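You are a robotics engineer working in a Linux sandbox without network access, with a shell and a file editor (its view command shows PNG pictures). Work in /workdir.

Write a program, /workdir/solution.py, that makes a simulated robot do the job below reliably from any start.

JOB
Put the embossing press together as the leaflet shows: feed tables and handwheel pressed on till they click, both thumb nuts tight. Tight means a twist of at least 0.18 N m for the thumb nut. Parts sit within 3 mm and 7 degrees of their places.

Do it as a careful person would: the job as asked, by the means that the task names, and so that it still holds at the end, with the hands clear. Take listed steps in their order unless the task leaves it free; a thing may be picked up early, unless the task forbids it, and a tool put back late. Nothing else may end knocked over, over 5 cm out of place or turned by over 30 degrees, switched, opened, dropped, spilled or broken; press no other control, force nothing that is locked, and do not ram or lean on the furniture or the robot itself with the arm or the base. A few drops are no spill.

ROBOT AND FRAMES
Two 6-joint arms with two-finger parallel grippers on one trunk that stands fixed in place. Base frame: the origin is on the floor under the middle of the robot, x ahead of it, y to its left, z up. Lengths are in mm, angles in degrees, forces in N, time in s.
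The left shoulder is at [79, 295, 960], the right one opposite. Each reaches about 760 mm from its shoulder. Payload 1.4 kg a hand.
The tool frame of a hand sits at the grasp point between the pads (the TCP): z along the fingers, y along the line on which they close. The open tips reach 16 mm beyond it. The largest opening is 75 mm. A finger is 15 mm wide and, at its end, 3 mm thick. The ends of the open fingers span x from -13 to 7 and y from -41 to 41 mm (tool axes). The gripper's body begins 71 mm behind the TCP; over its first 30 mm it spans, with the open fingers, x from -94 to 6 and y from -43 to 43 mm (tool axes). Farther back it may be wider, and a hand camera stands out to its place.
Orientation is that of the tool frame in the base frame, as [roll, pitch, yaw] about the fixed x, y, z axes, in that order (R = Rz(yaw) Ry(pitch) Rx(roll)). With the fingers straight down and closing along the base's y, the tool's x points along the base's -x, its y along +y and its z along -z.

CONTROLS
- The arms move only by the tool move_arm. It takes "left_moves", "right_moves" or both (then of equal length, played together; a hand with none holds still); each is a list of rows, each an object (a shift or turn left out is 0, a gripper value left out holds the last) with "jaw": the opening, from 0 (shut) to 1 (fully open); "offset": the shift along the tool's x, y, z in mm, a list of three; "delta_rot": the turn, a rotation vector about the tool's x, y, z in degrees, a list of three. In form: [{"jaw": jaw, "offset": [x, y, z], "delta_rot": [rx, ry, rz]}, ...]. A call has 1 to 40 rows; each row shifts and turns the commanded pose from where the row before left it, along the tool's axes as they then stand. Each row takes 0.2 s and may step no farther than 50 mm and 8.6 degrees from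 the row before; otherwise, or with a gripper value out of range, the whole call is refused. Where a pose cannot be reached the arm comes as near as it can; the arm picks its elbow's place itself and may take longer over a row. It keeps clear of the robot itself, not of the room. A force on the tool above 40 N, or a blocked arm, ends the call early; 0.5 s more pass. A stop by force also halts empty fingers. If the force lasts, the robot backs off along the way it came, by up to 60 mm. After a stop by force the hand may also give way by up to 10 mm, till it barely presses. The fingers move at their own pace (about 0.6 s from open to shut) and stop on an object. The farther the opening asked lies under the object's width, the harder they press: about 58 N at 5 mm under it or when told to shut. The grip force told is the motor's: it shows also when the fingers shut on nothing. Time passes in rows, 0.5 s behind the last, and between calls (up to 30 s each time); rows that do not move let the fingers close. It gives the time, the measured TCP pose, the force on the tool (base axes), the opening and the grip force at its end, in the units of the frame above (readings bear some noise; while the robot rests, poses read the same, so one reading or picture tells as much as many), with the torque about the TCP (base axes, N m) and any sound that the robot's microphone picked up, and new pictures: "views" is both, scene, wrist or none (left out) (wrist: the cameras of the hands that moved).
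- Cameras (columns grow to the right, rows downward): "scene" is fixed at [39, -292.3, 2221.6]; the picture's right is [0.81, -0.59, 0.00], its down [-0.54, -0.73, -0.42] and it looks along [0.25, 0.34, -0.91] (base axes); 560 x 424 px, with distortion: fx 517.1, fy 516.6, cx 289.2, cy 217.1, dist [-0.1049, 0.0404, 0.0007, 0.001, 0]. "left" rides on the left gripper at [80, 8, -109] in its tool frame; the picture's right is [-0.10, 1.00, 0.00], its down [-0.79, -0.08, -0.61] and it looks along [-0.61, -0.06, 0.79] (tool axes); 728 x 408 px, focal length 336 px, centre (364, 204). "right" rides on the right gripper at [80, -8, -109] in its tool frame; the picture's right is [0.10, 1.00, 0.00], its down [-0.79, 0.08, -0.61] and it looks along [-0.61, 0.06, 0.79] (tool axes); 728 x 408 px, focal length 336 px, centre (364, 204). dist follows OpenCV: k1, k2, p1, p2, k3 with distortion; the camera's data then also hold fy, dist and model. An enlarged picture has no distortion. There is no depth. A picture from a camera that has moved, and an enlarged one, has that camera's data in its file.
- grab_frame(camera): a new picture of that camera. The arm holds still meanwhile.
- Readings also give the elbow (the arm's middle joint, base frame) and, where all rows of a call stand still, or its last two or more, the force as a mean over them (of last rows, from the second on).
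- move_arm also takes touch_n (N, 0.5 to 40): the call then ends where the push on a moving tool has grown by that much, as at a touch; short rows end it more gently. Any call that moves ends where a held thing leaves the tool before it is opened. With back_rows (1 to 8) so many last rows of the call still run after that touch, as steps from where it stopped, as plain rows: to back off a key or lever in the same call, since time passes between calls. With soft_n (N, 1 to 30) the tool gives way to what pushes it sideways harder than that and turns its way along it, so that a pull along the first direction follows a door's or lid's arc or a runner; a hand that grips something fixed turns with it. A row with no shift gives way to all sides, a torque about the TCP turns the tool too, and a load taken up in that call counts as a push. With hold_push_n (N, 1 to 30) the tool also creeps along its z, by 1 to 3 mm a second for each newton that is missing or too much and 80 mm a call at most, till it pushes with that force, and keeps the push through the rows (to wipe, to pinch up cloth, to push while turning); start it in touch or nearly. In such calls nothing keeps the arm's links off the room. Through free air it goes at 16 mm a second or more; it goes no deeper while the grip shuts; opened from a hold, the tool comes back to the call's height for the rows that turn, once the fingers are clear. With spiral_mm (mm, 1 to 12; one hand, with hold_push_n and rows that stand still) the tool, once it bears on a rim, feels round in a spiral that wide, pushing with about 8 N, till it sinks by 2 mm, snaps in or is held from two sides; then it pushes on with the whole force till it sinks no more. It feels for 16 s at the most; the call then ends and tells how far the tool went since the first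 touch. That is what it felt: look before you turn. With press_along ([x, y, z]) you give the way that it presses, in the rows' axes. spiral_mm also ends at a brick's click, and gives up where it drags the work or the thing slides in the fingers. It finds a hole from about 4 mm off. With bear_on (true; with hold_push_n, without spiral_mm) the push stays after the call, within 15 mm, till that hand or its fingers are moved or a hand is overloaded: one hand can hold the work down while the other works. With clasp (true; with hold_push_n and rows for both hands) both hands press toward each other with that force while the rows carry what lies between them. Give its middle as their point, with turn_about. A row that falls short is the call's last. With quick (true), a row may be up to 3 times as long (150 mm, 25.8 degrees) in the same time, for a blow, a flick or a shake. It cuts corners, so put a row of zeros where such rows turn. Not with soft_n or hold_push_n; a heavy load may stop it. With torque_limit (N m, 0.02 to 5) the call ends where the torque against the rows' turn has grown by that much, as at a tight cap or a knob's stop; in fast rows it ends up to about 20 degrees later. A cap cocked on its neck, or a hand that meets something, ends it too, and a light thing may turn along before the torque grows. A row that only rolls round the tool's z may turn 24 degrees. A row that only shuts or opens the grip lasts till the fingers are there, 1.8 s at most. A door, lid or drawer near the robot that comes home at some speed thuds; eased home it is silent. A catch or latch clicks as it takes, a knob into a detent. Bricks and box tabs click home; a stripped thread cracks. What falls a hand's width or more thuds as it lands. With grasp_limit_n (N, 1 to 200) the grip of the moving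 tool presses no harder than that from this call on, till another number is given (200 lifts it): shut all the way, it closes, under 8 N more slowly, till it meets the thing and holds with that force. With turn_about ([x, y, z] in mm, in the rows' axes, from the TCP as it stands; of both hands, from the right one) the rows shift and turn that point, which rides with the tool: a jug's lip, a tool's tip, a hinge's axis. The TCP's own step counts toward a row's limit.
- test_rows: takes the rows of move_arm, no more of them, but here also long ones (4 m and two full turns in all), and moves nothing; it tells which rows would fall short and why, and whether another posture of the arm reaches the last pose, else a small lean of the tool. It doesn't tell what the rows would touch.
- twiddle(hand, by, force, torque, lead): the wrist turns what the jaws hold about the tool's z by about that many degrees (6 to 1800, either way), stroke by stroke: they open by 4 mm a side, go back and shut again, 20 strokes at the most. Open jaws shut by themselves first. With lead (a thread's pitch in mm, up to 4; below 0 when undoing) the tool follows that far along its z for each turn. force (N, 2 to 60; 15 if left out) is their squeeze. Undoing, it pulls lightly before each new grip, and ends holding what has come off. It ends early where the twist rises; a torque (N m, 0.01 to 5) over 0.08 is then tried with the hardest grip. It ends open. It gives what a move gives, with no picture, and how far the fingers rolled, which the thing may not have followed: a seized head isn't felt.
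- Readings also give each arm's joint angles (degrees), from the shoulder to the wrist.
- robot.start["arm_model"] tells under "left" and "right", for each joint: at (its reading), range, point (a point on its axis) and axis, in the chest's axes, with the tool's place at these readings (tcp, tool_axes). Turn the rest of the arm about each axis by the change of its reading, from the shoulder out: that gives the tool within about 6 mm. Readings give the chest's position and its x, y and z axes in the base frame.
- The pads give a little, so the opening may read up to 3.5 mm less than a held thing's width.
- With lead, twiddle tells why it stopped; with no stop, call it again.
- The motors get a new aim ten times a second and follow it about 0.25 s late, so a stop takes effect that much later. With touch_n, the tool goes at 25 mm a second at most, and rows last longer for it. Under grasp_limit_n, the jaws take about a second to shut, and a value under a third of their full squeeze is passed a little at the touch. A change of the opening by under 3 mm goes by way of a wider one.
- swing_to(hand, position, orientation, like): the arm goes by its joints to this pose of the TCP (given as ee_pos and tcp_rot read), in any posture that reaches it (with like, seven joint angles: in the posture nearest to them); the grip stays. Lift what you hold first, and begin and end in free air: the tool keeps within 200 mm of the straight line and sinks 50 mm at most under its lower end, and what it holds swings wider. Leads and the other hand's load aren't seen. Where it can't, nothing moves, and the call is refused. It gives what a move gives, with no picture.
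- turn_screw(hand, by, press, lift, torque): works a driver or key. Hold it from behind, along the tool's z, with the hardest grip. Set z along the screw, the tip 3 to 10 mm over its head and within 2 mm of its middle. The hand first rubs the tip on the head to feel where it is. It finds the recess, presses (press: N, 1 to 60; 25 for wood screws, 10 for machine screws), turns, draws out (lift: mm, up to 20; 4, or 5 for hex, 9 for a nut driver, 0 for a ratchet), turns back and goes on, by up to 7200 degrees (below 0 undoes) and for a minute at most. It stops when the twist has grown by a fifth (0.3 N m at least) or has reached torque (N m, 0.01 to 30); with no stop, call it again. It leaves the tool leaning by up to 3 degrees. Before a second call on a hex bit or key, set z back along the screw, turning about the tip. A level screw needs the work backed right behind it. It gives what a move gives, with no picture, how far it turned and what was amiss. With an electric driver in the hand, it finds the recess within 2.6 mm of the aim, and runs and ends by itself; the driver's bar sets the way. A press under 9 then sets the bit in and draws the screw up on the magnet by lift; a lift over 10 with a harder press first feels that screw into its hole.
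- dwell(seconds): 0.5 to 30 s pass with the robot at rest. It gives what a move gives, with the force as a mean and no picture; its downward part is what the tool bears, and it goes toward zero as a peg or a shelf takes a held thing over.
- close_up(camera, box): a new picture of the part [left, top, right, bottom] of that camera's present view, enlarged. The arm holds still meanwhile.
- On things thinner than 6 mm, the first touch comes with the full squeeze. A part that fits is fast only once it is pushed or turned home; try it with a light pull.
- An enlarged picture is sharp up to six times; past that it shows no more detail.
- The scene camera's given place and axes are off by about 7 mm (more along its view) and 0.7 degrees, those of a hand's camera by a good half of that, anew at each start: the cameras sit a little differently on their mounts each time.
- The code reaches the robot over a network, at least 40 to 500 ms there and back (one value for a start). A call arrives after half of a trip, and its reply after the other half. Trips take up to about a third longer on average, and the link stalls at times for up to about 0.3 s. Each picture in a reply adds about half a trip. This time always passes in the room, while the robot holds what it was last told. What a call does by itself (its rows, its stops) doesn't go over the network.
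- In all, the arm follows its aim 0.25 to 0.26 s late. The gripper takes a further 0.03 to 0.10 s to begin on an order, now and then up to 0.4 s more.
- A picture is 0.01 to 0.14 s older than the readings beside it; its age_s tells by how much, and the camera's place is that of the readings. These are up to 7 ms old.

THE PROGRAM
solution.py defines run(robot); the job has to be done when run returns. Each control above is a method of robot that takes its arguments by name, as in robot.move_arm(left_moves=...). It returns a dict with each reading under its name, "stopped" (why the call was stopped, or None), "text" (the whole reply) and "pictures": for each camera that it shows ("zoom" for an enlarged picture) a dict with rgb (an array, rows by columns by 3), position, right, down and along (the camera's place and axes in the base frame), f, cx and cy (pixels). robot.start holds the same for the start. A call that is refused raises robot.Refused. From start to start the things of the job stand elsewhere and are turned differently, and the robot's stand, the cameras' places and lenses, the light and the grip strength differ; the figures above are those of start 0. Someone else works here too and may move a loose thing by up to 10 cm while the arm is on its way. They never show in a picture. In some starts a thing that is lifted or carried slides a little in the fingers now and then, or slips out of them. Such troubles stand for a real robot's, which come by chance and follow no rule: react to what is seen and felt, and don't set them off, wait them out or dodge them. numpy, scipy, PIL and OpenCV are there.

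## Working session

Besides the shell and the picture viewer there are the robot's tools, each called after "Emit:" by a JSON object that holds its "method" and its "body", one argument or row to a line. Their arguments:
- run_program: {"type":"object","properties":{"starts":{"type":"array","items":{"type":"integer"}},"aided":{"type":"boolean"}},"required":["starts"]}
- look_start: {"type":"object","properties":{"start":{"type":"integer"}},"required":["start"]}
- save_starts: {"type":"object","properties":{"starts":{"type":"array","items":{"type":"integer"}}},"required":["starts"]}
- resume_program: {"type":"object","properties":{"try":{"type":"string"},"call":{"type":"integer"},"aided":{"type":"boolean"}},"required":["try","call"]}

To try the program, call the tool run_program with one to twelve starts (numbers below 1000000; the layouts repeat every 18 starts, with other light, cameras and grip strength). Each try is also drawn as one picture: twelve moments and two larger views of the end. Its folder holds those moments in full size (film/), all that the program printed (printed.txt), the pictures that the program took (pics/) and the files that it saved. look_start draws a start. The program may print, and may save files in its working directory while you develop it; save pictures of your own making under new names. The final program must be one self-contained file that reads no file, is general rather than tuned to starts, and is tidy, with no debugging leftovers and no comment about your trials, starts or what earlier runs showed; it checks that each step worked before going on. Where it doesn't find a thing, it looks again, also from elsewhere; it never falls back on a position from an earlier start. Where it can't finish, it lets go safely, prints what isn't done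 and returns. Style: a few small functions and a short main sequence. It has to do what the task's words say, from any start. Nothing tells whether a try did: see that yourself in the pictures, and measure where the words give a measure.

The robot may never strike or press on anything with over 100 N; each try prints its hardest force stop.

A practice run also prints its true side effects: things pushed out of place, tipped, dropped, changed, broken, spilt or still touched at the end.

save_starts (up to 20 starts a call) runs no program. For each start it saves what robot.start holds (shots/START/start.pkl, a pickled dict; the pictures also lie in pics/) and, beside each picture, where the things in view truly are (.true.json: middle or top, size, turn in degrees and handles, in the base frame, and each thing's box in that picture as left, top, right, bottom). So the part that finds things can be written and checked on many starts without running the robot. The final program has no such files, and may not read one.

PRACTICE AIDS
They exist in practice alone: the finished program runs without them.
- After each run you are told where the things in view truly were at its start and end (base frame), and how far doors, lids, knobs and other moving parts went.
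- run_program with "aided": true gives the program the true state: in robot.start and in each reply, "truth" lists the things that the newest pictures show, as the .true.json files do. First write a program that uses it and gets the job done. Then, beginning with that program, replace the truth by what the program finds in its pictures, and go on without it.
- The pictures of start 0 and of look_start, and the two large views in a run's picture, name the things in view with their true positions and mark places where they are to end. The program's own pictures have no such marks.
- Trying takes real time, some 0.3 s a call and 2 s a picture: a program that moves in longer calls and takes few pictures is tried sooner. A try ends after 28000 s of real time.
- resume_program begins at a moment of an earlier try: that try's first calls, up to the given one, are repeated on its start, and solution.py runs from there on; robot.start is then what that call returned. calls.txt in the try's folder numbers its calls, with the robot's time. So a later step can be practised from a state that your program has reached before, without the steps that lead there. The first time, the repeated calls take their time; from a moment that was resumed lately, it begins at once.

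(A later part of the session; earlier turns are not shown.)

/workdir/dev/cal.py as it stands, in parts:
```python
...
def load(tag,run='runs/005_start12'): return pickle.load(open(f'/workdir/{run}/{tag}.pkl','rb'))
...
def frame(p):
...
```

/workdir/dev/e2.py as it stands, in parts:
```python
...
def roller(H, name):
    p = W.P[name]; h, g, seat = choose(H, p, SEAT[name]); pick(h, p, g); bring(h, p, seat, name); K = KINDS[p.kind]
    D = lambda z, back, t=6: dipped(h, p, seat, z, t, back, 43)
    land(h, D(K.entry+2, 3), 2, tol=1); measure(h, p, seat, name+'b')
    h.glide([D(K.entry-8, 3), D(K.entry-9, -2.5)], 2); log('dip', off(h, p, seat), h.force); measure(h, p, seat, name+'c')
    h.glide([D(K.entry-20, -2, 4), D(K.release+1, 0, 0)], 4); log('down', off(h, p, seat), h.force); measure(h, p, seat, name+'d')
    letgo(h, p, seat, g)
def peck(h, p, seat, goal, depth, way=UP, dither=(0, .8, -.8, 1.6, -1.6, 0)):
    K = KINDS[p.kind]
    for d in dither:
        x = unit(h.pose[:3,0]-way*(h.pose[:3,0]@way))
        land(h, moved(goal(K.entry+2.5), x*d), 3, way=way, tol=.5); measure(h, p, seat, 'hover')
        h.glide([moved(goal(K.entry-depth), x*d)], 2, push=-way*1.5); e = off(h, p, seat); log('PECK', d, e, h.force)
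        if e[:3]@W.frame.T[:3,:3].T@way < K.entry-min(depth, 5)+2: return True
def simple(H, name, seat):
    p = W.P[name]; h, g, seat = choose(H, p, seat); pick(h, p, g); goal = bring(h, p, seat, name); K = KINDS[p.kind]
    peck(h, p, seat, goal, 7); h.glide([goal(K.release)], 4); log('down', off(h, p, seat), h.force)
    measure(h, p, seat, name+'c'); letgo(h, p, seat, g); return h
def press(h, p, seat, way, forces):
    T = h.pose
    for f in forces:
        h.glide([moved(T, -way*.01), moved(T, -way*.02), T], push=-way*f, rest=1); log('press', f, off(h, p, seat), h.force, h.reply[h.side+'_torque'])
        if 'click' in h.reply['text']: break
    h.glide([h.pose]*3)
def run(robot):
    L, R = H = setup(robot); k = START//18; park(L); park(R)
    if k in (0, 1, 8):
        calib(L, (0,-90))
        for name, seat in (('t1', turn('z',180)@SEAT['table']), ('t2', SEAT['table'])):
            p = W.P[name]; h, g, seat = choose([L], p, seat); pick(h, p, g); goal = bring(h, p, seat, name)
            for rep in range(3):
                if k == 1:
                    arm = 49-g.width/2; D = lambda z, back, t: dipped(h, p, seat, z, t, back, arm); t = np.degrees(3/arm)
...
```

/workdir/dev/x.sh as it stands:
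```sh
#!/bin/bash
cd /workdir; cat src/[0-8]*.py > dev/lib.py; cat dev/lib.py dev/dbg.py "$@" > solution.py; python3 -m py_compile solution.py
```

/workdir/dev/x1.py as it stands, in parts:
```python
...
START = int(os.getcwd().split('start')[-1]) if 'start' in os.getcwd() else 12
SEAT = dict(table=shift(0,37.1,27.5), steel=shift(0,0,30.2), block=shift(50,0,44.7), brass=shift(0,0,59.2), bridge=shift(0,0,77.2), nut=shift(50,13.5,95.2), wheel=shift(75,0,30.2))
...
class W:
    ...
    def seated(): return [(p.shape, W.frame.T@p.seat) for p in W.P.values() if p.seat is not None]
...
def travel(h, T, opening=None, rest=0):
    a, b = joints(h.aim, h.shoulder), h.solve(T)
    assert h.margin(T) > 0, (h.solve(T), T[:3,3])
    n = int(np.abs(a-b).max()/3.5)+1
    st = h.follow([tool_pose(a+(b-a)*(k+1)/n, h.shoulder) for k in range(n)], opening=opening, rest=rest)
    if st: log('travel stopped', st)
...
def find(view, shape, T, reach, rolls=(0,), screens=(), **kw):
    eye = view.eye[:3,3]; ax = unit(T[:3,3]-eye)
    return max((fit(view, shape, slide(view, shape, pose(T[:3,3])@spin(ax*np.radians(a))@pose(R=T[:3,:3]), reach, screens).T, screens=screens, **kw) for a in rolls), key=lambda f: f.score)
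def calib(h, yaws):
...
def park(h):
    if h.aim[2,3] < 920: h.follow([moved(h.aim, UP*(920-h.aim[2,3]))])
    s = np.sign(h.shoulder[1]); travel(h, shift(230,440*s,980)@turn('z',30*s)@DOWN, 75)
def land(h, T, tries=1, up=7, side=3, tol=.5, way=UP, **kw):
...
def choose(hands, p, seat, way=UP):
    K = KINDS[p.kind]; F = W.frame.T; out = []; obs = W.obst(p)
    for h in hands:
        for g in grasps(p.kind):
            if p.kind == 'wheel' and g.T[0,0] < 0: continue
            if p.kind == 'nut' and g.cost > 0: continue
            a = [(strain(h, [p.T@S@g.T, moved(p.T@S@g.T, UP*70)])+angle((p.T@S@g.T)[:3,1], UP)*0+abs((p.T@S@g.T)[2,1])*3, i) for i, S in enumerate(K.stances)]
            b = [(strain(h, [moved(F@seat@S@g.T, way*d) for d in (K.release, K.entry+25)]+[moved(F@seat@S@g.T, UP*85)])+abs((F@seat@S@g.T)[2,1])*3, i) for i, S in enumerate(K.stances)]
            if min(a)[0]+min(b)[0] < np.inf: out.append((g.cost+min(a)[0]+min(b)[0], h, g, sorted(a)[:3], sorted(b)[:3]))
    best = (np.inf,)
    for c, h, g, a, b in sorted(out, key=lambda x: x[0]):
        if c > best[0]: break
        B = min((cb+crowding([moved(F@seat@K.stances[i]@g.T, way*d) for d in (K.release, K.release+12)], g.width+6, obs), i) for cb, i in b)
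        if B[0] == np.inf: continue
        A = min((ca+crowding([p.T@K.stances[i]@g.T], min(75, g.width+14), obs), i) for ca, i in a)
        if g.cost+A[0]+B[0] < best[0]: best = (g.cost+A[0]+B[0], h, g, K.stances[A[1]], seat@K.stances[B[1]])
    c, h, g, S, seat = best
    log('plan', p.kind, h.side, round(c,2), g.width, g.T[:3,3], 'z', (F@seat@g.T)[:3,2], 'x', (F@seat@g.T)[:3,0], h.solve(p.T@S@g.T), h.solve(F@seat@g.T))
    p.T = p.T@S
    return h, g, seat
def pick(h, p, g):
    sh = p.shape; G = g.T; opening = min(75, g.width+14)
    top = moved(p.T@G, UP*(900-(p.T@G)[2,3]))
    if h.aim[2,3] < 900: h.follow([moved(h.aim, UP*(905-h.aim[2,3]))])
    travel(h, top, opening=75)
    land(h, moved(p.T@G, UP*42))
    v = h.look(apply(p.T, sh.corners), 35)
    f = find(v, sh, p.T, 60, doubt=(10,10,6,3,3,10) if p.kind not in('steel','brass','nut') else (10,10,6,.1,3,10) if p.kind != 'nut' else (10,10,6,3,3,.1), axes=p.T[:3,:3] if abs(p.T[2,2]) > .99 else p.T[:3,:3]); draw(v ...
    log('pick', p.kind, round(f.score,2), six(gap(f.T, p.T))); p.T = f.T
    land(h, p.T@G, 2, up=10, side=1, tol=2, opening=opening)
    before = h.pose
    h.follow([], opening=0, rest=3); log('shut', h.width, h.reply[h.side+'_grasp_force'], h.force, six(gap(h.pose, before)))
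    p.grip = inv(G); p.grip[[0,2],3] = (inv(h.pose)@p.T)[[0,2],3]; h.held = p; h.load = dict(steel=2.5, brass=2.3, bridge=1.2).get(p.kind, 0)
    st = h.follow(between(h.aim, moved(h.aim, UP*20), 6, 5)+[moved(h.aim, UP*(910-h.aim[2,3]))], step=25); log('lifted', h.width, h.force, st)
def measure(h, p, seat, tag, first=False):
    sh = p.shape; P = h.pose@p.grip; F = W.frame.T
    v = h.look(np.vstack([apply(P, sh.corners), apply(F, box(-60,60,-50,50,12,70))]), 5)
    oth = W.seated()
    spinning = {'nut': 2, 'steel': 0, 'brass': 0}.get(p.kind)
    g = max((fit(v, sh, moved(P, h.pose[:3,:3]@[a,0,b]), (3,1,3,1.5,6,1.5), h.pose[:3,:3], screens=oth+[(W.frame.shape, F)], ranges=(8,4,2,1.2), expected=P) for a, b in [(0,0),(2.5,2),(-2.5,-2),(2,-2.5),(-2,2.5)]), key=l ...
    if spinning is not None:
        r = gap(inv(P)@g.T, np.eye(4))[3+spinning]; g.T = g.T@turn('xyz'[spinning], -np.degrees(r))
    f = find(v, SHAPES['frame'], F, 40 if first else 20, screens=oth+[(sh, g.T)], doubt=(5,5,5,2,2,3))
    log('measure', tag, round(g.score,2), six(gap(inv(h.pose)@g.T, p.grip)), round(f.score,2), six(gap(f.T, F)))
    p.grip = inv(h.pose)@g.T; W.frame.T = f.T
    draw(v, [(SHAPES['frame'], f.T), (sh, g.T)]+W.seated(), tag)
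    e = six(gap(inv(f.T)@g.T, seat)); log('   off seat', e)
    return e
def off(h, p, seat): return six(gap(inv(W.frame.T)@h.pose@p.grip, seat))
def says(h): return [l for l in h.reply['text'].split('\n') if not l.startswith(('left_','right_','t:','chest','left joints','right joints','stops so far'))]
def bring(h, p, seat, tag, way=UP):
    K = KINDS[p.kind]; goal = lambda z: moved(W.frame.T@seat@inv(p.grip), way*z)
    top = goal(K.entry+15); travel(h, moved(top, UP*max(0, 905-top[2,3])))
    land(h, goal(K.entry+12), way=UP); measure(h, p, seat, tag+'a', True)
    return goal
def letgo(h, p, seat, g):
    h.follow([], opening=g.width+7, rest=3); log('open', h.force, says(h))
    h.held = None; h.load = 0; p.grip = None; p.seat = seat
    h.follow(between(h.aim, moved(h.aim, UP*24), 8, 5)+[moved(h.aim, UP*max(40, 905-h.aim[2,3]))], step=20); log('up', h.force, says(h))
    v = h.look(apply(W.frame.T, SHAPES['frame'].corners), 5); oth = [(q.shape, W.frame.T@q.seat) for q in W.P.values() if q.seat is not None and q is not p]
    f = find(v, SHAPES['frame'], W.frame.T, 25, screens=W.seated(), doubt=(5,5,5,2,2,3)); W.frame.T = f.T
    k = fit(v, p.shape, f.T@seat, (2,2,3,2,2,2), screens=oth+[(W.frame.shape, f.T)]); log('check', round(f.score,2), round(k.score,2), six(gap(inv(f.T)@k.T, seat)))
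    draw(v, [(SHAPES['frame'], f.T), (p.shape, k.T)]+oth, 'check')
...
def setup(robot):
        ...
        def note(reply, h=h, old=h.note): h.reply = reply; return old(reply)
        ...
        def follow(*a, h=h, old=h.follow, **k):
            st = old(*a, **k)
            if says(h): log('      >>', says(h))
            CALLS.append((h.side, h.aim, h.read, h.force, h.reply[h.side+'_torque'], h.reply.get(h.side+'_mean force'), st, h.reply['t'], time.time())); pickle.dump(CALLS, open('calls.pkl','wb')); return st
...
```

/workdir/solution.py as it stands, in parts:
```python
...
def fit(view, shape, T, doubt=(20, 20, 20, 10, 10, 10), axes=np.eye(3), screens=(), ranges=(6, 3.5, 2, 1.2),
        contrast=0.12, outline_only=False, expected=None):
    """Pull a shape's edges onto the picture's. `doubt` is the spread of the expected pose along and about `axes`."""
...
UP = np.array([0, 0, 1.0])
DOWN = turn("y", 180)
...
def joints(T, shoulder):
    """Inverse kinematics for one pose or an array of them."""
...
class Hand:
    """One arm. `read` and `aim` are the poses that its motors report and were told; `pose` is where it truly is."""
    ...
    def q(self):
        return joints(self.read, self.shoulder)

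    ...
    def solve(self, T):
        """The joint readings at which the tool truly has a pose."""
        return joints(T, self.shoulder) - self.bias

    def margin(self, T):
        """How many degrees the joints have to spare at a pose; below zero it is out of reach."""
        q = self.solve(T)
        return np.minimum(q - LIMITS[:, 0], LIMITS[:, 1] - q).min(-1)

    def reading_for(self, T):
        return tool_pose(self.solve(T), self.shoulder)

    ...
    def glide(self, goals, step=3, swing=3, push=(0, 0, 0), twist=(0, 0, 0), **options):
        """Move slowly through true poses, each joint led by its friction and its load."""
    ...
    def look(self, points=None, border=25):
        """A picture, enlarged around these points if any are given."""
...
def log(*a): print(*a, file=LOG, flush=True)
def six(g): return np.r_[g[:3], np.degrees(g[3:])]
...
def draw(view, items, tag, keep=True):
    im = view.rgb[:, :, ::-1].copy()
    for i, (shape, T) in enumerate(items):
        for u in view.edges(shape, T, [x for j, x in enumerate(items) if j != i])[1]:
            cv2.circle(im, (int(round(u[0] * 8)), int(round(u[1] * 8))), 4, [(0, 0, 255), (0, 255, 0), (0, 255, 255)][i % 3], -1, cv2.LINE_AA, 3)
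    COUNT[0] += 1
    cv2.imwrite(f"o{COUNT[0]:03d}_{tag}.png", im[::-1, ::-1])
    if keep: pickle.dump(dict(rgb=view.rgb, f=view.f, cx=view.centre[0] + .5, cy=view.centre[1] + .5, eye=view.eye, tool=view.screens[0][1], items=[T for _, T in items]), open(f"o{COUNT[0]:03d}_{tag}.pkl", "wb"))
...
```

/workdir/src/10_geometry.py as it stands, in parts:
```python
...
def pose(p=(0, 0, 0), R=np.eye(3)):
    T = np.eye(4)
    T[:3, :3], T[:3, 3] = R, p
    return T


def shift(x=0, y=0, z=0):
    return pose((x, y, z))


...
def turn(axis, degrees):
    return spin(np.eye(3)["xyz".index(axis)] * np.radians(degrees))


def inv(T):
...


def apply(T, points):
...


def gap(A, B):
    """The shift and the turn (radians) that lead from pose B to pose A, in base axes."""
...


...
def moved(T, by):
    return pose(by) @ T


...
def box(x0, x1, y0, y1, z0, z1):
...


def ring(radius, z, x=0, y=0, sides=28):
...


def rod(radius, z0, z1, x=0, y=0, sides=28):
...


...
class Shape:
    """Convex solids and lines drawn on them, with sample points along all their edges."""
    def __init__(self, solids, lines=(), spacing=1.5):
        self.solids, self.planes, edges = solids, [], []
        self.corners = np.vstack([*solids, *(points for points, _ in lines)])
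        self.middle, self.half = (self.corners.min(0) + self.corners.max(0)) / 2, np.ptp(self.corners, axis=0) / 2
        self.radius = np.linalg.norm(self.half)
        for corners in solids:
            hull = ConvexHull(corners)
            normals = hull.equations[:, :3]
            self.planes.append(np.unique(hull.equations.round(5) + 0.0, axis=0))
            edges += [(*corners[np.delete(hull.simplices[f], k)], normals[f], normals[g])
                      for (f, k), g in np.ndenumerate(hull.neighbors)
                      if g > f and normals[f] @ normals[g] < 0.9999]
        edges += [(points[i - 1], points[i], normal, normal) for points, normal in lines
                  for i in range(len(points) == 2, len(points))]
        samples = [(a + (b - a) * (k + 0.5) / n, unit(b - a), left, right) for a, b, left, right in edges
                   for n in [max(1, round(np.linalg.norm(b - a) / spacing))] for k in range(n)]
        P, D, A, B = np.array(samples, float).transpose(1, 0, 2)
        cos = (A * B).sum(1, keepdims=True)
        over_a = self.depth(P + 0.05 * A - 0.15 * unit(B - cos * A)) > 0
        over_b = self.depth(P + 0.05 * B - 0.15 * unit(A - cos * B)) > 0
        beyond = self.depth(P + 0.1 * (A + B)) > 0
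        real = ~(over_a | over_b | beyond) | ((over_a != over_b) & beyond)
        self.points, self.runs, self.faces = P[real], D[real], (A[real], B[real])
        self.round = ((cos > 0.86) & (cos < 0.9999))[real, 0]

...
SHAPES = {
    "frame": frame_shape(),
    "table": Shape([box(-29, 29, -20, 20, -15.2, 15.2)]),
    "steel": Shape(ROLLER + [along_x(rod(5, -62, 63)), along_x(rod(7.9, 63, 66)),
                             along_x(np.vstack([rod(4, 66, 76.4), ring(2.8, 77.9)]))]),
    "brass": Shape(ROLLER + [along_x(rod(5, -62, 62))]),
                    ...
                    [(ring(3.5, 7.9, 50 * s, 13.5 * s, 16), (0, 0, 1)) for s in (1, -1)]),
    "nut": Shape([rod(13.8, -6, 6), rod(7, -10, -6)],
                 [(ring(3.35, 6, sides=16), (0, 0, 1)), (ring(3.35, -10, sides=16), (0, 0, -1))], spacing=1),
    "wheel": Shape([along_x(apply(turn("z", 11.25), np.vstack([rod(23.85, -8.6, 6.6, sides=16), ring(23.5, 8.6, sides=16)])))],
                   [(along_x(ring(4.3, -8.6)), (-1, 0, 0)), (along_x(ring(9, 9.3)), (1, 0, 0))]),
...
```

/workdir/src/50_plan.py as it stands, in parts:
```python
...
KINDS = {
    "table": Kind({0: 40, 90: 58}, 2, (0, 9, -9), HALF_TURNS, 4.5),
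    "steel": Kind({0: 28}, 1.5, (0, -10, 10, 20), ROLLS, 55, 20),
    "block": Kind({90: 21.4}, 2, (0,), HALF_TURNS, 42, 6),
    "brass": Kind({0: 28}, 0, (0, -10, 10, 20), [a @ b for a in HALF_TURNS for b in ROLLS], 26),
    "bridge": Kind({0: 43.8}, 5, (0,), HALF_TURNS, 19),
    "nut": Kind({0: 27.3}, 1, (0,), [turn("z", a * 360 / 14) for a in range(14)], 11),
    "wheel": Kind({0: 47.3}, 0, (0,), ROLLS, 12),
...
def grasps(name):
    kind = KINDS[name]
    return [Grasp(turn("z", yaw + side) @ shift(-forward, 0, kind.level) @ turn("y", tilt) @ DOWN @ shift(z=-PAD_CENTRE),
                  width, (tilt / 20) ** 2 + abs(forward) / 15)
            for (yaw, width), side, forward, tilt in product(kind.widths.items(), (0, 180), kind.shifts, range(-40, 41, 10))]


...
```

```bash
cd /workdir && python3 - <<'E'
p='src/10_geometry.py'; s=open(p).read()
old=s[s.index('    "nut": Shape('):s.index('    "wheel": Shape(')]
new='''    "nut": Shape([apply(turn("z", 15), rod(14.15, -6, 6, sides=12)), rod(7, -10, -6)],
                 [(ring(3.4, 6, sides=12), (0, 0, 1)), (ring(3.4, -10, sides=12), (0, 0, -1))], spacing=1),
'''
s=s.replace(old,new).replace("(cos > 0.86)","(cos > 0.86)")
open(p,'w').write(s)
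p='src/50_plan.py'; s=open(p).read()
s=s.replace('[turn("z", a * 360 / 14) for a in range(14)]','[turn("z", a) for a in range(0, 360, 30)]').replace("range(-40, 41, 10)","range(-50, 51, 10)")
open(p,'w').write(s)
p='dev/x1.py'; s=open(p).read()
s=s.replace("if p.kind == 'nut' and g.cost > 0: continue","if p.kind == 'nut' and not -.2 < g.T[2,0] < -.1: continue")
s=s.replace("""    f = find(v, sh, p.T, 60, doubt=(10,10,6,3,3,10) if p.kind not in('steel','brass','nut') else (10,10,6,.1,3,10) if p.kind != 'nut' else (10,10,6,3,3,.1),""","""    f = find(v, sh, p.T, 60, (-10,0,10) if p.kind == 'nut' else (0,), doubt=(10,10,6,3,3,10) if p.kind not in('steel','brass') else (10,10,6,.1,3,10),""")
s=s.replace("{'nut': 2, 'steel': 0,","{'steel': 0,")
s=s.replace("(3,1,3,1.5,6,1.5), h.pose","(3,1,3,1.5,6,8 if p.kind == 'nut' else 1.5), h.pose")
s=s.replace("'stops so far'","'stops so far','head pan'")
open(p,'w').write(s)
p='dev/e2.py'; s=open(p).read()
s=s[:s.index('def run(robot)')]+'''
def euler(T): return Rotation.from_matrix(T[:3,:3]).as_euler('xyz', degrees=True).tolist()
def swing(h, T):
    A = h.reading_for(T); t = h.reply['t']
    h.note(h.robot.swing_to(hand=h.side, position=A[:3,3].tolist(), orientation=euler(A))); h.aim = A
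    log('swing', round(h.reply['t']-t,1), joints(A, h.shoulder)-h.q, says(h))
def rows(h, poses):
    out = []
    for A, B in zip([h.aim, *poses], poses):
        r = gap(inv(A)@B, np.eye(4)); out.append({"offset": r[:3].round(3).tolist(), "delta_rot": np.degrees(r[3:]).round(4).tolist()})
    return out
def run(robot):
    L, R = H = setup(robot); k = START//18; park(L); park(R)
    if k == 0:
        for T in (shift(330,200,1000)@turn('z',-90)@DOWN, shift(330,220,900)@turn('z',60)@DOWN, shift(332,220,900)@turn('z',60)@DOWN, shift(300,100,1000)@turn('z',-60)@DOWN, shift(300,250,950)@DOWN): swing(L, T)
        rng = np.random.default_rng(0); out = []
        for i in range(500):
            y, z, yaw, tilt, roll = rng.uniform(-50,450), rng.choice([rng.uniform(775,830), rng.uniform(830,1050)]), rng.uniform(-140,90), rng.uniform(-45,45), rng.uniform(-15,15)
            P = [shift(x,y,z)@turn('z',yaw)@turn('y',tilt)@turn('x',roll)@DOWN for x in range(340,139,-8)]
            if L.margin(P[0]) < 3: continue
            r = robot.test_rows(left_moves=rows(L, P)); out.append((P, r['text']))
        pickle.dump(out, open('body.pkl','wb')); log({k: v for k, v in r.items()})
    if k in (1, 2):
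        calib(L, (0,-90)); p = W.P['t1']
        if k == 2: KINDS['table'].widths.pop(0)
        h, g, seat = choose([L], p, turn('z',180)@SEAT['table']); pick(h, p, g); goal = bring(h, p, seat, 't1')
        peck(h, p, seat, goal, 3.5); measure(h, p, seat, 'in'); h.glide([h.pose]*2)
        h.follow([], opening=g.width+14, rest=3); h.held = None; G = goal(0); p.seat = seat; log('opened', six(gap(h.pose, G)))
        for z in (10, 20, 35): h.glide([moved(G, UP*z)], 5); log('up', six(gap(h.pose, moved(G, UP*z))))
        def check():
            v = h.look(apply(W.frame.T, SHAPES['frame'].corners), 5); f = find(v, SHAPES['frame'], W.frame.T, 25, screens=W.seated(), doubt=(5,5,5,2,2,3)); W.frame.T = f.T
            n = fit(v, p.shape, f.T@seat, (.5,.5,3,2,2,2), screens=[(W.frame.shape, f.T)]); log('check', round(f.score,2), round(n.score,2), six(gap(inv(f.T)@n.T, seat))); draw(v, [(SHAPES['frame'], f.T), (p.shape, n.T)], 'check')
        check(); h.follow([], opening=15, rest=2); G = W.frame.T@seat@shift(z=15.2+16)@pose(R=g.T[:3,:3]); land(h, moved(G, UP*3), 2); h.glide([G], 2)
        G = h.pose
        for f in (2,4,6,8,11,15): h.glide([moved(G, -UP*.01), G], push=-UP*f, rest=1); log('press', f, h.force, six(gap(h.pose, G)))
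        h.glide([moved(G, UP*25)], 5); h.follow([], opening=70, rest=2); check()
    if k in (4, 6):
        calib(R, (0,90)); simple([R], 'bridge', SEAT['bridge'])
        p = W.P['n1']; h, g, seat = choose([R], p, SEAT['nut']); pick(h, p, g); goal = bring(h, p, seat, 'n1')
        for i in range(4):
            peck(h, p, seat, goal, 7); e = measure(h, p, seat, 'n1c'); z = e[2]
            if z < 7: break
        G = turn('y', -15)@DOWN@shift(z=-10)
        def at(yaw, z): return pose(apply(W.frame.T, SEAT['nut'][:3,3]+[0,0,z]))@turn('z', yaw)@G
        y0 = min(range(-180, 180, 5), key=lambda y: abs(h.solve(at(y, z))[5]+105)); log('y0', y0, h.solve(at(y0, z)), h.solve(at(y0-105, z)), h.solve(at(y0-210, z)))
        now = np.degrees(np.arctan2(*(-h.pose[:3,0])[1::-1])); now = y0-(y0-now+20) % 360+20
        arc = lambda a, b, z: [at(y, z) for y in np.linspace(a, b, int(abs(a-b)/7.5)+2)]
        def back(now):
            nonlocal z
            h.follow([], opening=44, rest=2); h.glide(arc(now, y0, z), 20, 8); h.trim += .5*(h.solve(at(y0, z))-h.q)
            v = h.look(apply(W.frame.T@seat, box(-35,35,-35,35,-40,15))); f = find(v, SHAPES['frame'], W.frame.T, 30, screens=W.seated()+[(p.shape, W.frame.T@seat)], doubt=(3,3,3,1,1,1))
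            n = max((fit(v, p.shape, moved(f.T@seat, UP*z)@turn('z', a), (.5,.5,3,2,2,10)) for a in (0,10,20)), key=lambda f: f.score)
            z = gap(inv(f.T)@n.T, seat)[2]
            log(' frame', round(f.score,2), six(gap(f.T, W.frame.T)), 'nut', round(n.score,2), six(gap(inv(f.T)@n.T, seat)), 'hand', six(gap(h.pose, at(y0, z)))); W.frame.T = f.T; draw(v, [(SHAPES['frame'], f.T), (p.shape, n.T)]+W.seated(), 'tw')
        for i in range(14):
            st = h.glide(arc(now, y0-210, z-.3), 20, 8, push=-UP*1, rest=1, **(dict(torque_limit=.12) if k == 6 else {})); log('TURN', i, h.reply['t'], st, h.q[5], h.force, h.reply['right_torque'], h.width)
            now = y0-(h.q[5]-h.solve(at(y0, z))[5]) if st else y0-210
            z0 = z; back(now); now = y0
            if st or (z0-z < .25 and z < 0): break
            h.follow([], opening=0, rest=3, grasp_limit_n=10 if k == 4 else 200)
        h.follow([], opening=0, rest=3, grasp_limit_n=200)
        for a in range(3, 200, 3):
            h.follow([h.aim@pose(R=G[:3,:3].T)@pose(G[:3,3]*-1)@turn('z',-3)@G if False else pose(apply(W.frame.T, SEAT['nut'][:3,3]))@turn('z',-3)@pose(-apply(W.frame.T, SEAT['nut'][:3,3]))@h.aim], rest=2)
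            log('tighten', a, round(h.q[5],1), joints(h.aim, h.shoulder)-h.q, h.force, h.reply['right_torque'], h.width)
            if h.reply['right_torque'][2] > 1.6 or 'crack' in h.reply['text']: break
        h.glide([h.pose]*2); back(y0-a); letgo(h, p, seat, g)
    if k in (5, 7, 8):
        calib(R, (0,90)); park(R); calib(L, (0,-90)); roller([L], 'steel'); park(L)
        b = W.P['b1']; h, g, _ = choose([R], b, SEAT['block']); pick(h, b, g); travel(h, moved(h.pose, [-60,-20,0])@turn('z',-60)); h.glide([moved(h.pose, -UP*(h.pose@b.grip)[2,3]+UP*775)], 15); h.follow([], opening=40, rest=2); b.T = h.pose@b.grip; b.grip = h.held = None
        W.P['bridge'].seat = SEAT['bridge']; W.P['n1'].seat = SEAT['nut']
        way = W.frame.T[:3,0]; p = W.P['wheel']; h, g, seat = choose([R], p, SEAT['wheel'], way); W.P['bridge'].seat = W.P['n1'].seat = None
        pick(h, p, g); goal = bring(h, p, seat, 'wheel', way)
        for d in (0, .8, -.8, 1.6, -1.6, 2.4, -2.4):
            land(h, moved(goal(15), UP*d), 3, up=5, way=way); measure(h, p, seat, 'hover'); land(h, moved(goal(15), UP*d), 3, up=5, way=way)
            h.glide([moved(goal(5), UP*d)], 2, push=-way*1.5); e = measure(h, p, seat, 'wheelc'); log('PECK', d, e, h.force)
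            if e[0] < 8: break
        h.glide([goal(0)], 2); press(h, p, seat, way, (3,6,9,12)); measure(h, p, seat, 'wheeld')
        h.follow([], opening=g.width+14, rest=3); G = goal(0); h.held = None; p.seat = seat
        h.glide([G@shift(z=-45)], 5); v = h.look(); draw(v, [(SHAPES['frame'], W.frame.T)]+W.seated(), 'end')
'''
s=s.replace("if 'click' in h.reply['text']: break","if 'snap' in h.reply['text']: break")
open(p,'w').write(s)
E
dev/x.sh dev/x1.py dev/e2.py && cd /tmp && python3 - <<'E'
import sys,pickle; sys.path.insert(0,'/workdir')
from solution import *
class R: start=pickle.load(open('/workdir/shots/12/start.pkl','rb'))
H=[Hand(R,s) for s in('left','right')]
import solution; solution.log=print
W.P['bridge'].seat = SEAT['bridge']; W.P['steel'].seat=SEAT['steel']; W.P['b1'].seat=SEAT['block']
choose([H[1]],W.P['n1'],SEAT['nut']); W.P['n1'].seat = SEAT['nut']
choose([H[1]],W.P['wheel'],SEAT['wheel'],W.frame.T[:3,0])
KINDS['table'].widths.pop(0); choose([H[0]],W.P['t1'],turn('z',180)@SEAT['table'])
G = turn('y', -15)@DOWN@shift(z=-10); print(G)
E
```

```text
plan nut right 3.38 27.3 [-1.56  0.    9.86] z [ 0.15  0.09 -0.98] x [-0.85 -0.49 -0.17] [ 23.13  12.76 138.77  19.26   3.91  22.81] [36.65 35.1  82.47 52.49  1.15  6.55]
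plan wheel right 6.59 47.3 [ 6.89 -0.    5.79] z [ 0.    0.77 -0.64] x [-0.   -0.64 -0.77] [ -10.35   25.62  126.69   39.78  -48.9  -105.86] [ 20.35  27.09 123.45   6.95 -45.91 -60.01]
plan table left 7.5 58 [ -0.   -14.79   8.89] z [ 0.64 -0.   -0.77] x [-0.77  0.   -0.64] [ -67.66   30.42  115.15   41.62  -39.45 -101.24] [-57.02  27.04 118.92   9.49 -32.63 -49.73]
[[-0.97  0.    0.26 -2.59]
 [ 0.    1.    0.    0.  ]
 [-0.26  0.   -0.97  9.66]
 [ 0.    0.    0.    1.  ]]
```

Emit:
{"method": "run_program", "body": {
  "starts": [12,30,48,84,120,102,138]
}}

```text
start 12: the program ran to its end; ended at 228 s after 366 calls; force stops 0; side effects: none; picture: runs/014_start12/film.png
truly, at the start (base frame, mm): press frame middle [380.0, 0.0, 814.0], turned -90.0 degrees; steel roller middle [351.0, 182.0, 780.0], turned 180.0 degrees; brass roller middle [416.0, 190.0, 780.0], turned 180.0 degrees; bearing block middle [224.0, -40.0, 770.0], turned -100.0 degrees; bearing block middle [398.0, -98.0, 775.0], turned -174.0 degrees; bridge bar middle [420.0, -195.0, 778.0], turned -90.0 degrees; feed table middle [222.0, 217.0, 780.0], turned -177.0 degrees; thumb nut middle [286.0, -198.0, 774.0], turned 142.0 degrees; feed table middle [262.0, 38.0, 781.0], turned 121.0 degrees; thumb nut middle [226.0, -174.0, 770.0], turned 59.0 degrees; handwheel middle [341.0, -245.0, 790.0], turned 180.0 degrees; grey kit board middle [345.0, 0.0, 765.0], turned -90.0 degrees; rest block middle [420.0, -195.0, 773.0], turned -90.0 degrees; cutting plate middle [545.0, 181.0, 761.0], turned -85.0 degrees; tag die middle [512.0, -149.0, 764.0], turned -98.0 degrees; tree die middle [517.0, -203.0, 764.0], turned -84.0 degrees
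truly, at the end (base frame, mm): press frame middle [380.0, 0.0, 814.0], turned -90.0 degrees; steel roller middle [351.0, 182.0, 780.0], turned 180.0 degrees; brass roller middle [416.0, 190.0, 780.0], turned 180.0 degrees; bearing block middle [224.0, -40.0, 770.0], turned -100.0 degrees; bearing block middle [398.0, -98.0, 775.0], turned -174.0 degrees; bridge bar middle [420.0, -195.0, 778.0], turned -90.0 degrees; feed table middle [222.0, 217.0, 780.0], turned -177.0 degrees; thumb nut middle [286.0, -198.0, 774.0], turned 142.0 degrees; feed table middle [262.0, 38.0, 781.0], turned 121.0 degrees; thumb nut middle [226.0, -174.0, 770.0], turned 59.0 degrees; handwheel middle [341.0, -245.0, 790.0], turned 180.0 degrees; press leaflet middle [380.0, 540.0, 893.0], turned -68.0 degrees; cutting plate middle [545.0, 181.0, 761.0], turned -85.0 degrees; grey kit board middle [345.0, 0.0, 765.0], turned -90.0 degrees; magnetic sheet middle [617.0, 270.0, 763.0], turned -93.0 degrees; cutting plate middle [617.0, 270.0, 761.0], turned -93.0 degrees

start 30: the program ran to its end; ended at 85 s after 40 calls; force stops 0; side effects: none; picture: runs/014_start30/film.png
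truly, at the start (base frame, mm): press frame middle [380.0, 0.0, 814.0], turned -90.0 degrees; steel roller middle [351.0, 182.0, 780.0], turned 180.0 degrees; brass roller middle [416.0, 190.0, 780.0], turned 180.0 degrees; bearing block middle [224.0, -40.0, 770.0], turned -100.0 degrees; bearing block middle [398.0, -98.0, 775.0], turned -174.0 degrees; bridge bar middle [420.0, -195.0, 778.0], turned -90.0 degrees; feed table middle [222.0, 217.0, 780.0], turned -177.0 degrees; thumb nut middle [286.0, -198.0, 774.0], turned 142.0 degrees; feed table middle [262.0, 38.0, 781.0], turned 121.0 degrees; thumb nut middle [226.0, -174.0, 770.0], turned 59.0 degrees; handwheel middle [341.0, -245.0, 790.0], turned 180.0 degrees; grey kit board middle [345.0, 0.0, 765.0], turned -90.0 degrees; rest block middle [420.0, -195.0, 773.0], turned -90.0 degrees; cutting plate middle [545.0, 181.0, 761.0], turned -85.0 degrees; tag die middle [512.0, -149.0, 764.0], turned -98.0 degrees; tree die middle [517.0, -203.0, 764.0], turned -84.0 degrees
truly, at the end (base frame, mm): press frame middle [380.0, 0.0, 814.0], turned -90.0 degrees; steel roller middle [351.0, 182.0, 780.0], turned 180.0 degrees; brass roller middle [416.0, 190.0, 780.0], turned 180.0 degrees; bearing block middle [224.0, -40.0, 770.0], turned -100.0 degrees; bearing block middle [398.0, -98.0, 775.0], turned -174.0 degrees; bridge bar middle [420.0, -195.0, 778.0], turned -90.0 degrees; feed table middle [222.0, 217.0, 780.0], turned -177.0 degrees; thumb nut middle [286.0, -198.0, 774.0], turned 142.0 degrees; feed table middle [343.0, 0.0, 796.0], turned 89.0 degrees; thumb nut middle [226.0, -174.0, 770.0], turned 59.0 degrees; handwheel middle [341.0, -245.0, 790.0], turned 180.0 degrees; grey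 kit board middle [345.0, 0.0, 765.0], turned -90.0 degrees; rest block middle [420.0, -195.0, 773.0], turned -90.0 degrees; tag die middle [512.0, -149.0, 764.0], turned -98.0 degrees; frosted plastic shim middle [565.0, -35.0, 760.0], turned -97.0 degrees; die tray middle [540.0, -175.0, 765.0], turned -87.0 degrees

start 48: the program ran to its end; ended at 159 s after 53 calls; force stops 0; side effects: none; picture: runs/014_start48/film.png
truly, at the start (base frame, mm): press frame middle [380.0, 0.0, 814.0], turned -90.0 degrees; steel roller middle [351.0, 182.0, 780.0], turned 180.0 degrees; brass roller middle [416.0, 190.0, 780.0], turned 180.0 degrees; bearing block middle [224.0, -40.0, 770.0], turned -100.0 degrees; bearing block middle [398.0, -98.0, 775.0], turned -174.0 degrees; bridge bar middle [420.0, -195.0, 778.0], turned -90.0 degrees; feed table middle [222.0, 217.0, 780.0], turned -177.0 degrees; thumb nut middle [286.0, -198.0, 774.0], turned 142.0 degrees; feed table middle [262.0, 38.0, 781.0], turned 121.0 degrees; thumb nut middle [226.0, -174.0, 770.0], turned 59.0 degrees; handwheel middle [341.0, -245.0, 790.0], turned 180.0 degrees; rest block middle [420.0, -195.0, 773.0], turned -90.0 degrees; grey kit board middle [345.0, 0.0, 765.0], turned -90.0 degrees; tag die middle [512.0, -149.0, 764.0], turned -98.0 degrees; tree die middle [517.0, -203.0, 764.0], turned -84.0 degrees; die tray middle [540.0, -175.0, 765.0], turned -87.0 degrees
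truly, at the end (base frame, mm): press frame middle [380.0, 0.0, 814.0], turned -90.0 degrees; steel roller middle [351.0, 182.0, 780.0], turned 180.0 degrees; brass roller middle [416.0, 190.0, 780.0], turned 180.0 degrees; bearing block middle [224.0, -40.0, 770.0], turned -100.0 degrees; bearing block middle [398.0, -98.0, 775.0], turned -174.0 degrees; bridge bar middle [420.0, -195.0, 778.0], turned -90.0 degrees; thumb nut middle [286.0, -198.0, 774.0], turned 142.0 degrees; feed table middle [262.0, 38.0, 781.0], turned 121.0 degrees; thumb nut middle [226.0, -174.0, 770.0], turned 59.0 degrees; handwheel middle [341.0, -245.0, 790.0], turned 180.0 degrees; grey kit board middle [345.0, 0.0, 765.0], turned -90.0 degrees; rest block middle [420.0, -195.0, 773.0], turned -90.0 degrees; tag die middle [512.0, -149.0, 764.0], turned -98.0 degrees; frosted plastic shim middle [565.0, -35.0, 760.0], turned -97.0 degrees; cutting plate middle [545.0, 181.0, 761.0], turned -85.0 degrees; die tray middle [540.0, -175.0, 765.0], turned -87.0 degrees

start 84: the program ran to its end; ended at 450 s after 198 calls; force stops 0; side effects: none; picture: runs/014_start84/film.png
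truly, at the start (base frame, mm): press frame middle [380.0, 0.0, 814.0], turned -90.0 degrees; steel roller middle [351.0, 182.0, 780.0], turned 180.0 degrees; brass roller middle [416.0, 190.0, 780.0], turned -180.0 degrees; bearing block middle [224.0, -40.0, 770.0], turned -100.0 degrees; bearing block middle [398.0, -98.0, 775.0], turned -174.0 degrees; bridge bar middle [420.0, -195.0, 778.0], turned -90.0 degrees; feed table middle [222.0, 217.0, 780.0], turned -177.0 degrees; thumb nut middle [286.0, -198.0, 774.0], turned 142.0 degrees; feed table middle [262.0, 38.0, 781.0], turned 121.0 degrees; thumb nut middle [226.0, -174.0, 770.0], turned 59.0 degrees; handwheel middle [341.0, -245.0, 790.0], turned 180.0 degrees; grey kit board middle [345.0, 0.0, 765.0], turned -90.0 degrees; rest block middle [420.0, -195.0, 773.0], turned -90.0 degrees; cutting plate middle [545.0, 181.0, 761.0], turned -85.0 degrees; tag die middle [512.0, -149.0, 764.0], turned -98.0 degrees; tree die middle [517.0, -203.0, 764.0], turned -84.0 degrees
truly, at the end (base frame, mm): press frame middle [380.0, 0.0, 814.0], turned -90.0 degrees; steel roller middle [350.0, 182.0, 780.0], turned 180.0 degrees; brass roller middle [415.0, 190.0, 780.0], turned 180.0 degrees; bearing block middle [224.0, -40.0, 770.0], turned -100.0 degrees; bearing block middle [398.0, -98.0, 775.0], turned -174.0 degrees; bridge bar middle [379.0, -1.0, 843.0], turned -90.0 degrees; feed table middle [221.0, 217.0, 780.0], turned -178.0 degrees; thumb nut middle [343.0, -160.0, 779.0], turned 65.0 degrees; feed table middle [262.0, 38.0, 781.0], turned 121.0 degrees; thumb nut middle [226.0, -174.0, 770.0], turned 59.0 degrees; handwheel middle [340.0, -245.0, 790.0], turned 180.0 degrees; grey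 kit board middle [345.0, 0.0, 765.0], turned -90.0 degrees; rest block middle [413.0, -196.0, 773.0], turned -91.0 degrees; tag die middle [512.0, -149.0, 764.0], turned -98.0 degrees; press leaflet middle [380.0, 540.0, 893.0], turned -68.0 degrees; frosted plastic shim middle [565.0, -35.0, 760.0], turned -97.0 degrees

start 120: the program ran to its end; ended at 307 s after 168 calls; force stops 0; side effects: none; picture: runs/014_start120/film.png
truly, at the start (base frame, mm): press frame middle [380.0, 0.0, 814.0], turned -90.0 degrees; steel roller middle [351.0, 182.0, 780.0], turned 180.0 degrees; brass roller middle [416.0, 190.0, 780.0], turned 180.0 degrees; bearing block middle [224.0, -40.0, 770.0], turned -100.0 degrees; bearing block middle [398.0, -98.0, 775.0], turned -174.0 degrees; bridge bar middle [420.0, -195.0, 778.0], turned -90.0 degrees; feed table middle [222.0, 217.0, 780.0], turned -177.0 degrees; thumb nut middle [286.0, -198.0, 774.0], turned 142.0 degrees; feed table middle [262.0, 38.0, 781.0], turned 121.0 degrees; thumb nut middle [226.0, -174.0, 770.0], turned 59.0 degrees; handwheel middle [341.0, -245.0, 790.0], turned 180.0 degrees; rest block middle [420.0, -195.0, 773.0], turned -90.0 degrees; grey kit board middle [345.0, 0.0, 765.0], turned -90.0 degrees; tag die middle [512.0, -149.0, 764.0], turned -98.0 degrees; tree die middle [517.0, -203.0, 764.0], turned -84.0 degrees; cutting plate middle [545.0, 181.0, 761.0], turned -85.0 degrees
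truly, at the end (base frame, mm): press frame middle [380.0, 0.0, 814.0], turned -90.0 degrees; steel roller middle [350.0, 182.0, 780.0], turned 180.0 degrees; brass roller middle [415.0, 190.0, 780.0], turned 180.0 degrees; bearing block middle [224.0, -40.0, 770.0], turned -100.0 degrees; bearing block middle [398.0, -98.0, 775.0], turned -174.0 degrees; bridge bar middle [381.0, 0.0, 843.0], turned -90.0 degrees; feed table middle [222.0, 217.0, 780.0], turned -178.0 degrees; thumb nut middle [368.0, -18.0, 861.0], turned -1.0 degrees; feed table middle [262.0, 38.0, 781.0], turned 121.0 degrees; thumb nut middle [226.0, -174.0, 770.0], turned 59.0 degrees; handwheel middle [341.0, -245.0, 790.0], turned 180.0 degrees; grey kit board middle [345.0, 0.0, 765.0], turned -90.0 degrees; rest block middle [414.0, -196.0, 773.0], turned -91.0 degrees; tag die middle [512.0, -149.0, 764.0], turned -98.0 degrees; press leaflet middle [380.0, 540.0, 893.0], turned -68.0 degrees; frosted plastic shim middle [565.0, -35.0, 760.0], turned -97.0 degrees

start 102: the program ran to its end; ended at 181 s after 85 calls; force stops 0; side effects: none; picture: runs/014_start102/film.png
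truly, at the start (base frame, mm): press frame middle [380.0, 0.0, 814.0], turned -90.0 degrees; steel roller middle [351.0, 182.0, 780.0], turned 180.0 degrees; brass roller middle [416.0, 190.0, 780.0], turned 180.0 degrees; bearing block middle [224.0, -40.0, 770.0], turned -100.0 degrees; bearing block middle [398.0, -98.0, 775.0], turned -174.0 degrees; bridge bar middle [420.0, -195.0, 778.0], turned -90.0 degrees; feed table middle [222.0, 217.0, 780.0], turned -177.0 degrees; thumb nut middle [286.0, -198.0, 774.0], turned 142.0 degrees; feed table middle [262.0, 38.0, 781.0], turned 121.0 degrees; thumb nut middle [226.0, -174.0, 770.0], turned 59.0 degrees; handwheel middle [341.0, -245.0, 790.0], turned 180.0 degrees; grey kit board middle [345.0, 0.0, 765.0], turned -90.0 degrees; rest block middle [420.0, -195.0, 773.0], turned -90.0 degrees; cutting plate middle [545.0, 181.0, 761.0], turned -85.0 degrees; tag die middle [512.0, -149.0, 764.0], turned -98.0 degrees; tree die middle [517.0, -203.0, 764.0], turned -84.0 degrees
truly, at the end (base frame, mm): press frame middle [380.0, 0.0, 814.0], turned -90.0 degrees; steel roller middle [380.0, -7.0, 798.0], turned -180.0 degrees; brass roller middle [416.0, 190.0, 780.0], turned 180.0 degrees; bearing block middle [224.0, -40.0, 770.0], turned -100.0 degrees; bearing block middle [330.0, -125.0, 775.0], turned -113.0 degrees; bridge bar middle [420.0, -195.0, 778.0], turned -90.0 degrees; feed table middle [222.0, 217.0, 780.0], turned -177.0 degrees; thumb nut middle [286.0, -198.0, 774.0], turned 142.0 degrees; feed table middle [262.0, 38.0, 781.0], turned 121.0 degrees; handwheel middle [390.0, -87.0, 790.0], turned -149.0 degrees; rest block middle [420.0, -195.0, 773.0], turned -90.0 degrees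; tag die middle [512.0, -149.0, 764.0], turned -98.0 degrees; grey kit board middle [345.0, 0.0, 765.0], turned -90.0 degrees; tree die middle [517.0, -203.0, 764.0], turned -84.0 degrees; die tray middle [540.0, -175.0, 765.0], turned -87.0 degrees; star die middle [570.0, -148.0, 764.0], turned -78.0 degrees

start 138: the program ran to its end; ended at 172 s after 78 calls; force stops 0; side effects: none; picture: runs/014_start138/film.png
truly, at the start (base frame, mm): press frame middle [380.0, 0.0, 814.0], turned -90.0 degrees; steel roller middle [351.0, 182.0, 780.0], turned 180.0 degrees; brass roller middle [416.0, 190.0, 780.0], turned 180.0 degrees; bearing block middle [224.0, -40.0, 770.0], turned -100.0 degrees; bearing block middle [398.0, -98.0, 775.0], turned -174.0 degrees; bridge bar middle [420.0, -195.0, 778.0], turned -90.0 degrees; feed table middle [222.0, 217.0, 780.0], turned -177.0 degrees; thumb nut middle [286.0, -198.0, 774.0], turned 142.0 degrees; feed table middle [262.0, 38.0, 781.0], turned 121.0 degrees; thumb nut middle [226.0, -174.0, 770.0], turned 59.0 degrees; handwheel middle [341.0, -245.0, 790.0], turned 180.0 degrees; rest block middle [420.0, -195.0, 773.0], turned -90.0 degrees; grey kit board middle [345.0, 0.0, 765.0], turned -90.0 degrees; tag die middle [512.0, -149.0, 764.0], turned -98.0 degrees; tree die middle [517.0, -203.0, 764.0], turned -84.0 degrees; die tray middle [540.0, -175.0, 765.0], turned -87.0 degrees
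truly, at the end (base frame, mm): press frame middle [380.0, 0.0, 814.0], turned -90.0 degrees; steel roller middle [380.0, -7.0, 798.0], turned 180.0 degrees; brass roller middle [416.0, 190.0, 780.0], turned 180.0 degrees; bearing block middle [224.0, -40.0, 770.0], turned -100.0 degrees; bearing block middle [330.0, -124.0, 775.0], turned -113.0 degrees; bridge bar middle [420.0, -196.0, 778.0], turned -90.0 degrees; feed table middle [222.0, 217.0, 780.0], turned -177.0 degrees; thumb nut middle [286.0, -198.0, 774.0], turned 142.0 degrees; feed table middle [262.0, 38.0, 781.0], turned 121.0 degrees; thumb nut middle [226.0, -174.0, 770.0], turned 59.0 degrees; handwheel middle [373.0, -113.0, 775.0], turned 125.0 degrees; rest block middle [420.0, -196.0, 773.0], turned -90.0 degrees; grey kit board middle [345.0, 0.0, 765.0], turned -90.0 degrees; tag die middle [512.0, -149.0, 764.0], turned -98.0 degrees; tree die middle [517.0, -203.0, 764.0], turned -84.0 degrees; die tray middle [540.0, -175.0, 765.0], turned -87.0 degrees
```

```bash
cd /workdir/runs; cat 014_start12/log.txt | cut -c1-700; for s in 30 48; do echo == $s; grep -v "^   land" 014_start$s/log.txt | cut -c1-150 | tail -n +3 | head -34; done
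```

```text
swing 7.8 [-0.23  0.63 -0.82  0.77 -0.02  0.87] []
swing 2.0 [ 0.3   0.49  0.62 -0.53  0.09 -0.3 ] []
swing 1.2 [ 0.33  0.37  0.19 -0.43  0.06 -0.17] []
swing 1.9 [-0.3   0.78 -1.16  0.72 -0.21  0.5 ] []
swing 1.6 [ 0.54 -0.53  0.53 -0.03  0.2  -0.26] []
{'stopped': None, 'text': 'every row is in reach', 'every row is in reach': '', 'pictures': {}}
== 30
plan table left 2.39 40 [-10.56   0.    10.86] z [-0.   -0.17 -0.98] x [ 0.    0.98 -0.17] [-52.53  23.2  121.12  23.56   3.71   5.82] [-47.12  36.74 
pick table 0.84 [-1.58 -4.79 -0.48 -0.09 -0.    0.2 ]
shut 39.1 51.8 [ 1.2 -1.   2.9] [-0.3   0.1  -0.8   0.08  0.05 -0.  ]
lifted 39.1 [-1.7  3.3 -2.6] None
measure t1a 0.85 [ 0.16 -0.02  1.34 -0.22 -0.97 -0.14] 0.7 [-1.17 -3.19  0.08 -0.5  -0.54  0.03]
   off seat [-2.18  0.97 13.97 -0.33 -0.64 -0.01]
measure hover 0.87 [-0.18 -0.05  0.25 -0.19 -0.16 -0.14] 0.69 [ 0.23  0.9  -0.28  0.17 -0.03  0.06]
   off seat [ 0.48  0.82  6.72  0.43 -0.26  0.19]
PECK 0 [ 0.29 -0.4   0.16 -0.1  -0.16 -0.41] [-2.8  2.7  1.6]
measure in 0.85 [ 0.01  0.03 -0.   -0.1   0.05 -0.11] 0.7 [-0.25  0.18 -0.27 -0.03  0.08 -0.05]
   off seat [ 0.52 -0.15  0.37  0.06 -0.08 -0.23]
opened [-0.92 -0.1   0.79  0.03  0.13 -0.27]
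up [-1.61  3.66  0.98  0.33  0.23 -0.  ]
up [-1.86  0.93  2.02  0.12  0.21  0.11]
up [ 0.02  1.93  1.56  0.33  0.34 -0.22]
check 0.7 0.85 [-0.06 -0.06  1.01  0.09 -0.3  -0.57]
      >> ['heard: snap']
press 2 [-1.3  1.7  2.2] [-0.01  0.11 -1.4   0.1   0.1  -0.02]
press 4 [ 1.1 -0.9  2.7] [-0.39 -0.2  -1.39  0.1   0.   -0.1 ]
press 6 [ 0.3 -0.6  3.9] [ 0.47  1.21 -1.49  0.1   0.1   0.18]
press 8 [-0.8  1.4  5.7] [-0.61  0.21 -2.39  0.2   0.3  -0.07]
press 11 [ 2.4 -1.6  7.8] [-0.51  0.71 -2.47  0.3   0.19  0.05]
press 15 [ 1.6 -2.  10.8] [-0.92  1.21 -2.97  0.3   0.39  0.01]
check 0.71 0.94 [-0.01  0.02  0.04 -0.03  0.07 -0.71]
== 48
plan table left 6.81 58 [-0.   -5.79  8.89] z [ 0.64 -0.   -0.77] x [-0.77  0.   -0.64] [-66.1   28.82 117.43  37.7  -36.9  -99.61] [-55.82  26.7  119
pick table 0.27 [ 0.02 -2.95 -1.28 -0.43  0.5   0.02]
      >> ["left hand out of reach, approached as far as the arm can: row 1 (row 1: the arm would meet the robot's body; short by 12.0 mm and 1.0 degre
shut 0.0 39.7 [ 0.3  1.7 -0.3] [ 0.59  0.5  -0.29  0.12 -0.04  0.06]
lifted 0.0 [ 1.4  0.8 -2.2] None
measure t1a 0.44 [-0.55 -0.57 -4.63  0.46 -0.76 -1.03] 0.65 [-0.68 -2.59  3.25 -0.19  0.53  0.24]
   off seat [-5.76 -0.67 65.61  2.21  0.19  0.18]
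measure hover 0.38 [-0.91  0.19 -6.35  0.1  -2.72 -0.62] 0.68 [ 0.53 -0.07  0.5  -0.05 -0.53  0.13]
   off seat [-3.15 -1.94 62.19  3.38  0.43  0.18]
PECK 0 [-9.48 -2.09 46.05  0.11  1.91 -0.48] [ 0.3 -0.6  2.1]
measure hover 0.35 [ 1.75 -0.19 -1.58  0.26  2.21 -0.83] 0.65 [ 0.17 -0.32  0.14  0.01 -0.33 -0.06]
   off seat [-4.54 -1.48 52.33 -2.14  0.42  0.39]
PECK 0.8 [-7.71 -3.56 45.46 -0.28  1.49  0.17] [0.1 1.  1.8]
measure hover 0.36 [-3.54  0.08 -5.1   0.65 -0.3  -0.63] 0.67 [ 0.08  0.16  0.09  0.04 -0.07  0.08]
   off seat [-3.51  1.09 58.26  0.57  0.12 -0.24]
PECK -0.8 [-7.07 -4.64 45.91 -0.36  1.43 -0.66] [1.8 0.  1.2]
measure hover 0.39 [-1.74  0.24 -3.34  0.43  1.67 -0.39] 0.65 [-0.35 -0.09 -0.28 -0.01  0.18 -0.04]
   off seat [-4.12 -2.35 58.83 -1.07  0.31  0.08]
PECK 1.6 [-8.15 -5.72 48.07 -0.58  1.54 -0.06] [0.6 0.1 1.5]
measure hover 0.4 [-0.25 -0.46 -2.09  0.38  2.47 -0.99] 0.62 [-0.78  0.12 -0.27  0.05  0.89 -0.07]
   off seat [-3.44 -0.01 57.72 -0.83  0.01  0.36]
PECK -1.6 [-8.39 -2.04 47.88 -0.36  1.53 -0.62] [-0.8  0.1  1. ]
measure hover 0.43 [ 1.44 -0.22 -2.51  0.24 -0.43 -0.9 ] 0.62 [-0.49  0.02 -0.12  0.05  0.08  0.09]
   off seat [-4.98 -2.37 57.97  1.04  0.06  0.06]
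PECK 0 [-10.66  -3.17  47.48  -0.07   1.31  -0.03] [0.1 0.2 2.8]
measure in 0.34 [-2.94 -0.17  0.18 -0.39  7.87 -0.83] 0.63 [ 2.69  1.48 -0.13 -0.09 -0.9   0.16]
   off seat [-8.69 -2.34 50.01 -8.71  1.51  1.51]
opened [ 0.81 14.67 88.37  2.64  9.1   1.44]
up [-0.23  6.56 51.37  0.86 -0.7  -0.81]
up [-0.43  3.89 52.39  0.8  -0.61 -0.79]
up [-0.76  5.13 51.54  0.73 -0.7  -0.77]
check 0.73 0.0 [ 0. -0. -0. -0. -0.  0.]
press 2 [ 0.6  0.5 -1.4] [-8.55 11.59 30.52  2.42  1.71 -0.25]
press 4 [0.  0.  1.1] [-10.57  14.92  34.8    3.4    2.4   -0.6 ]
```

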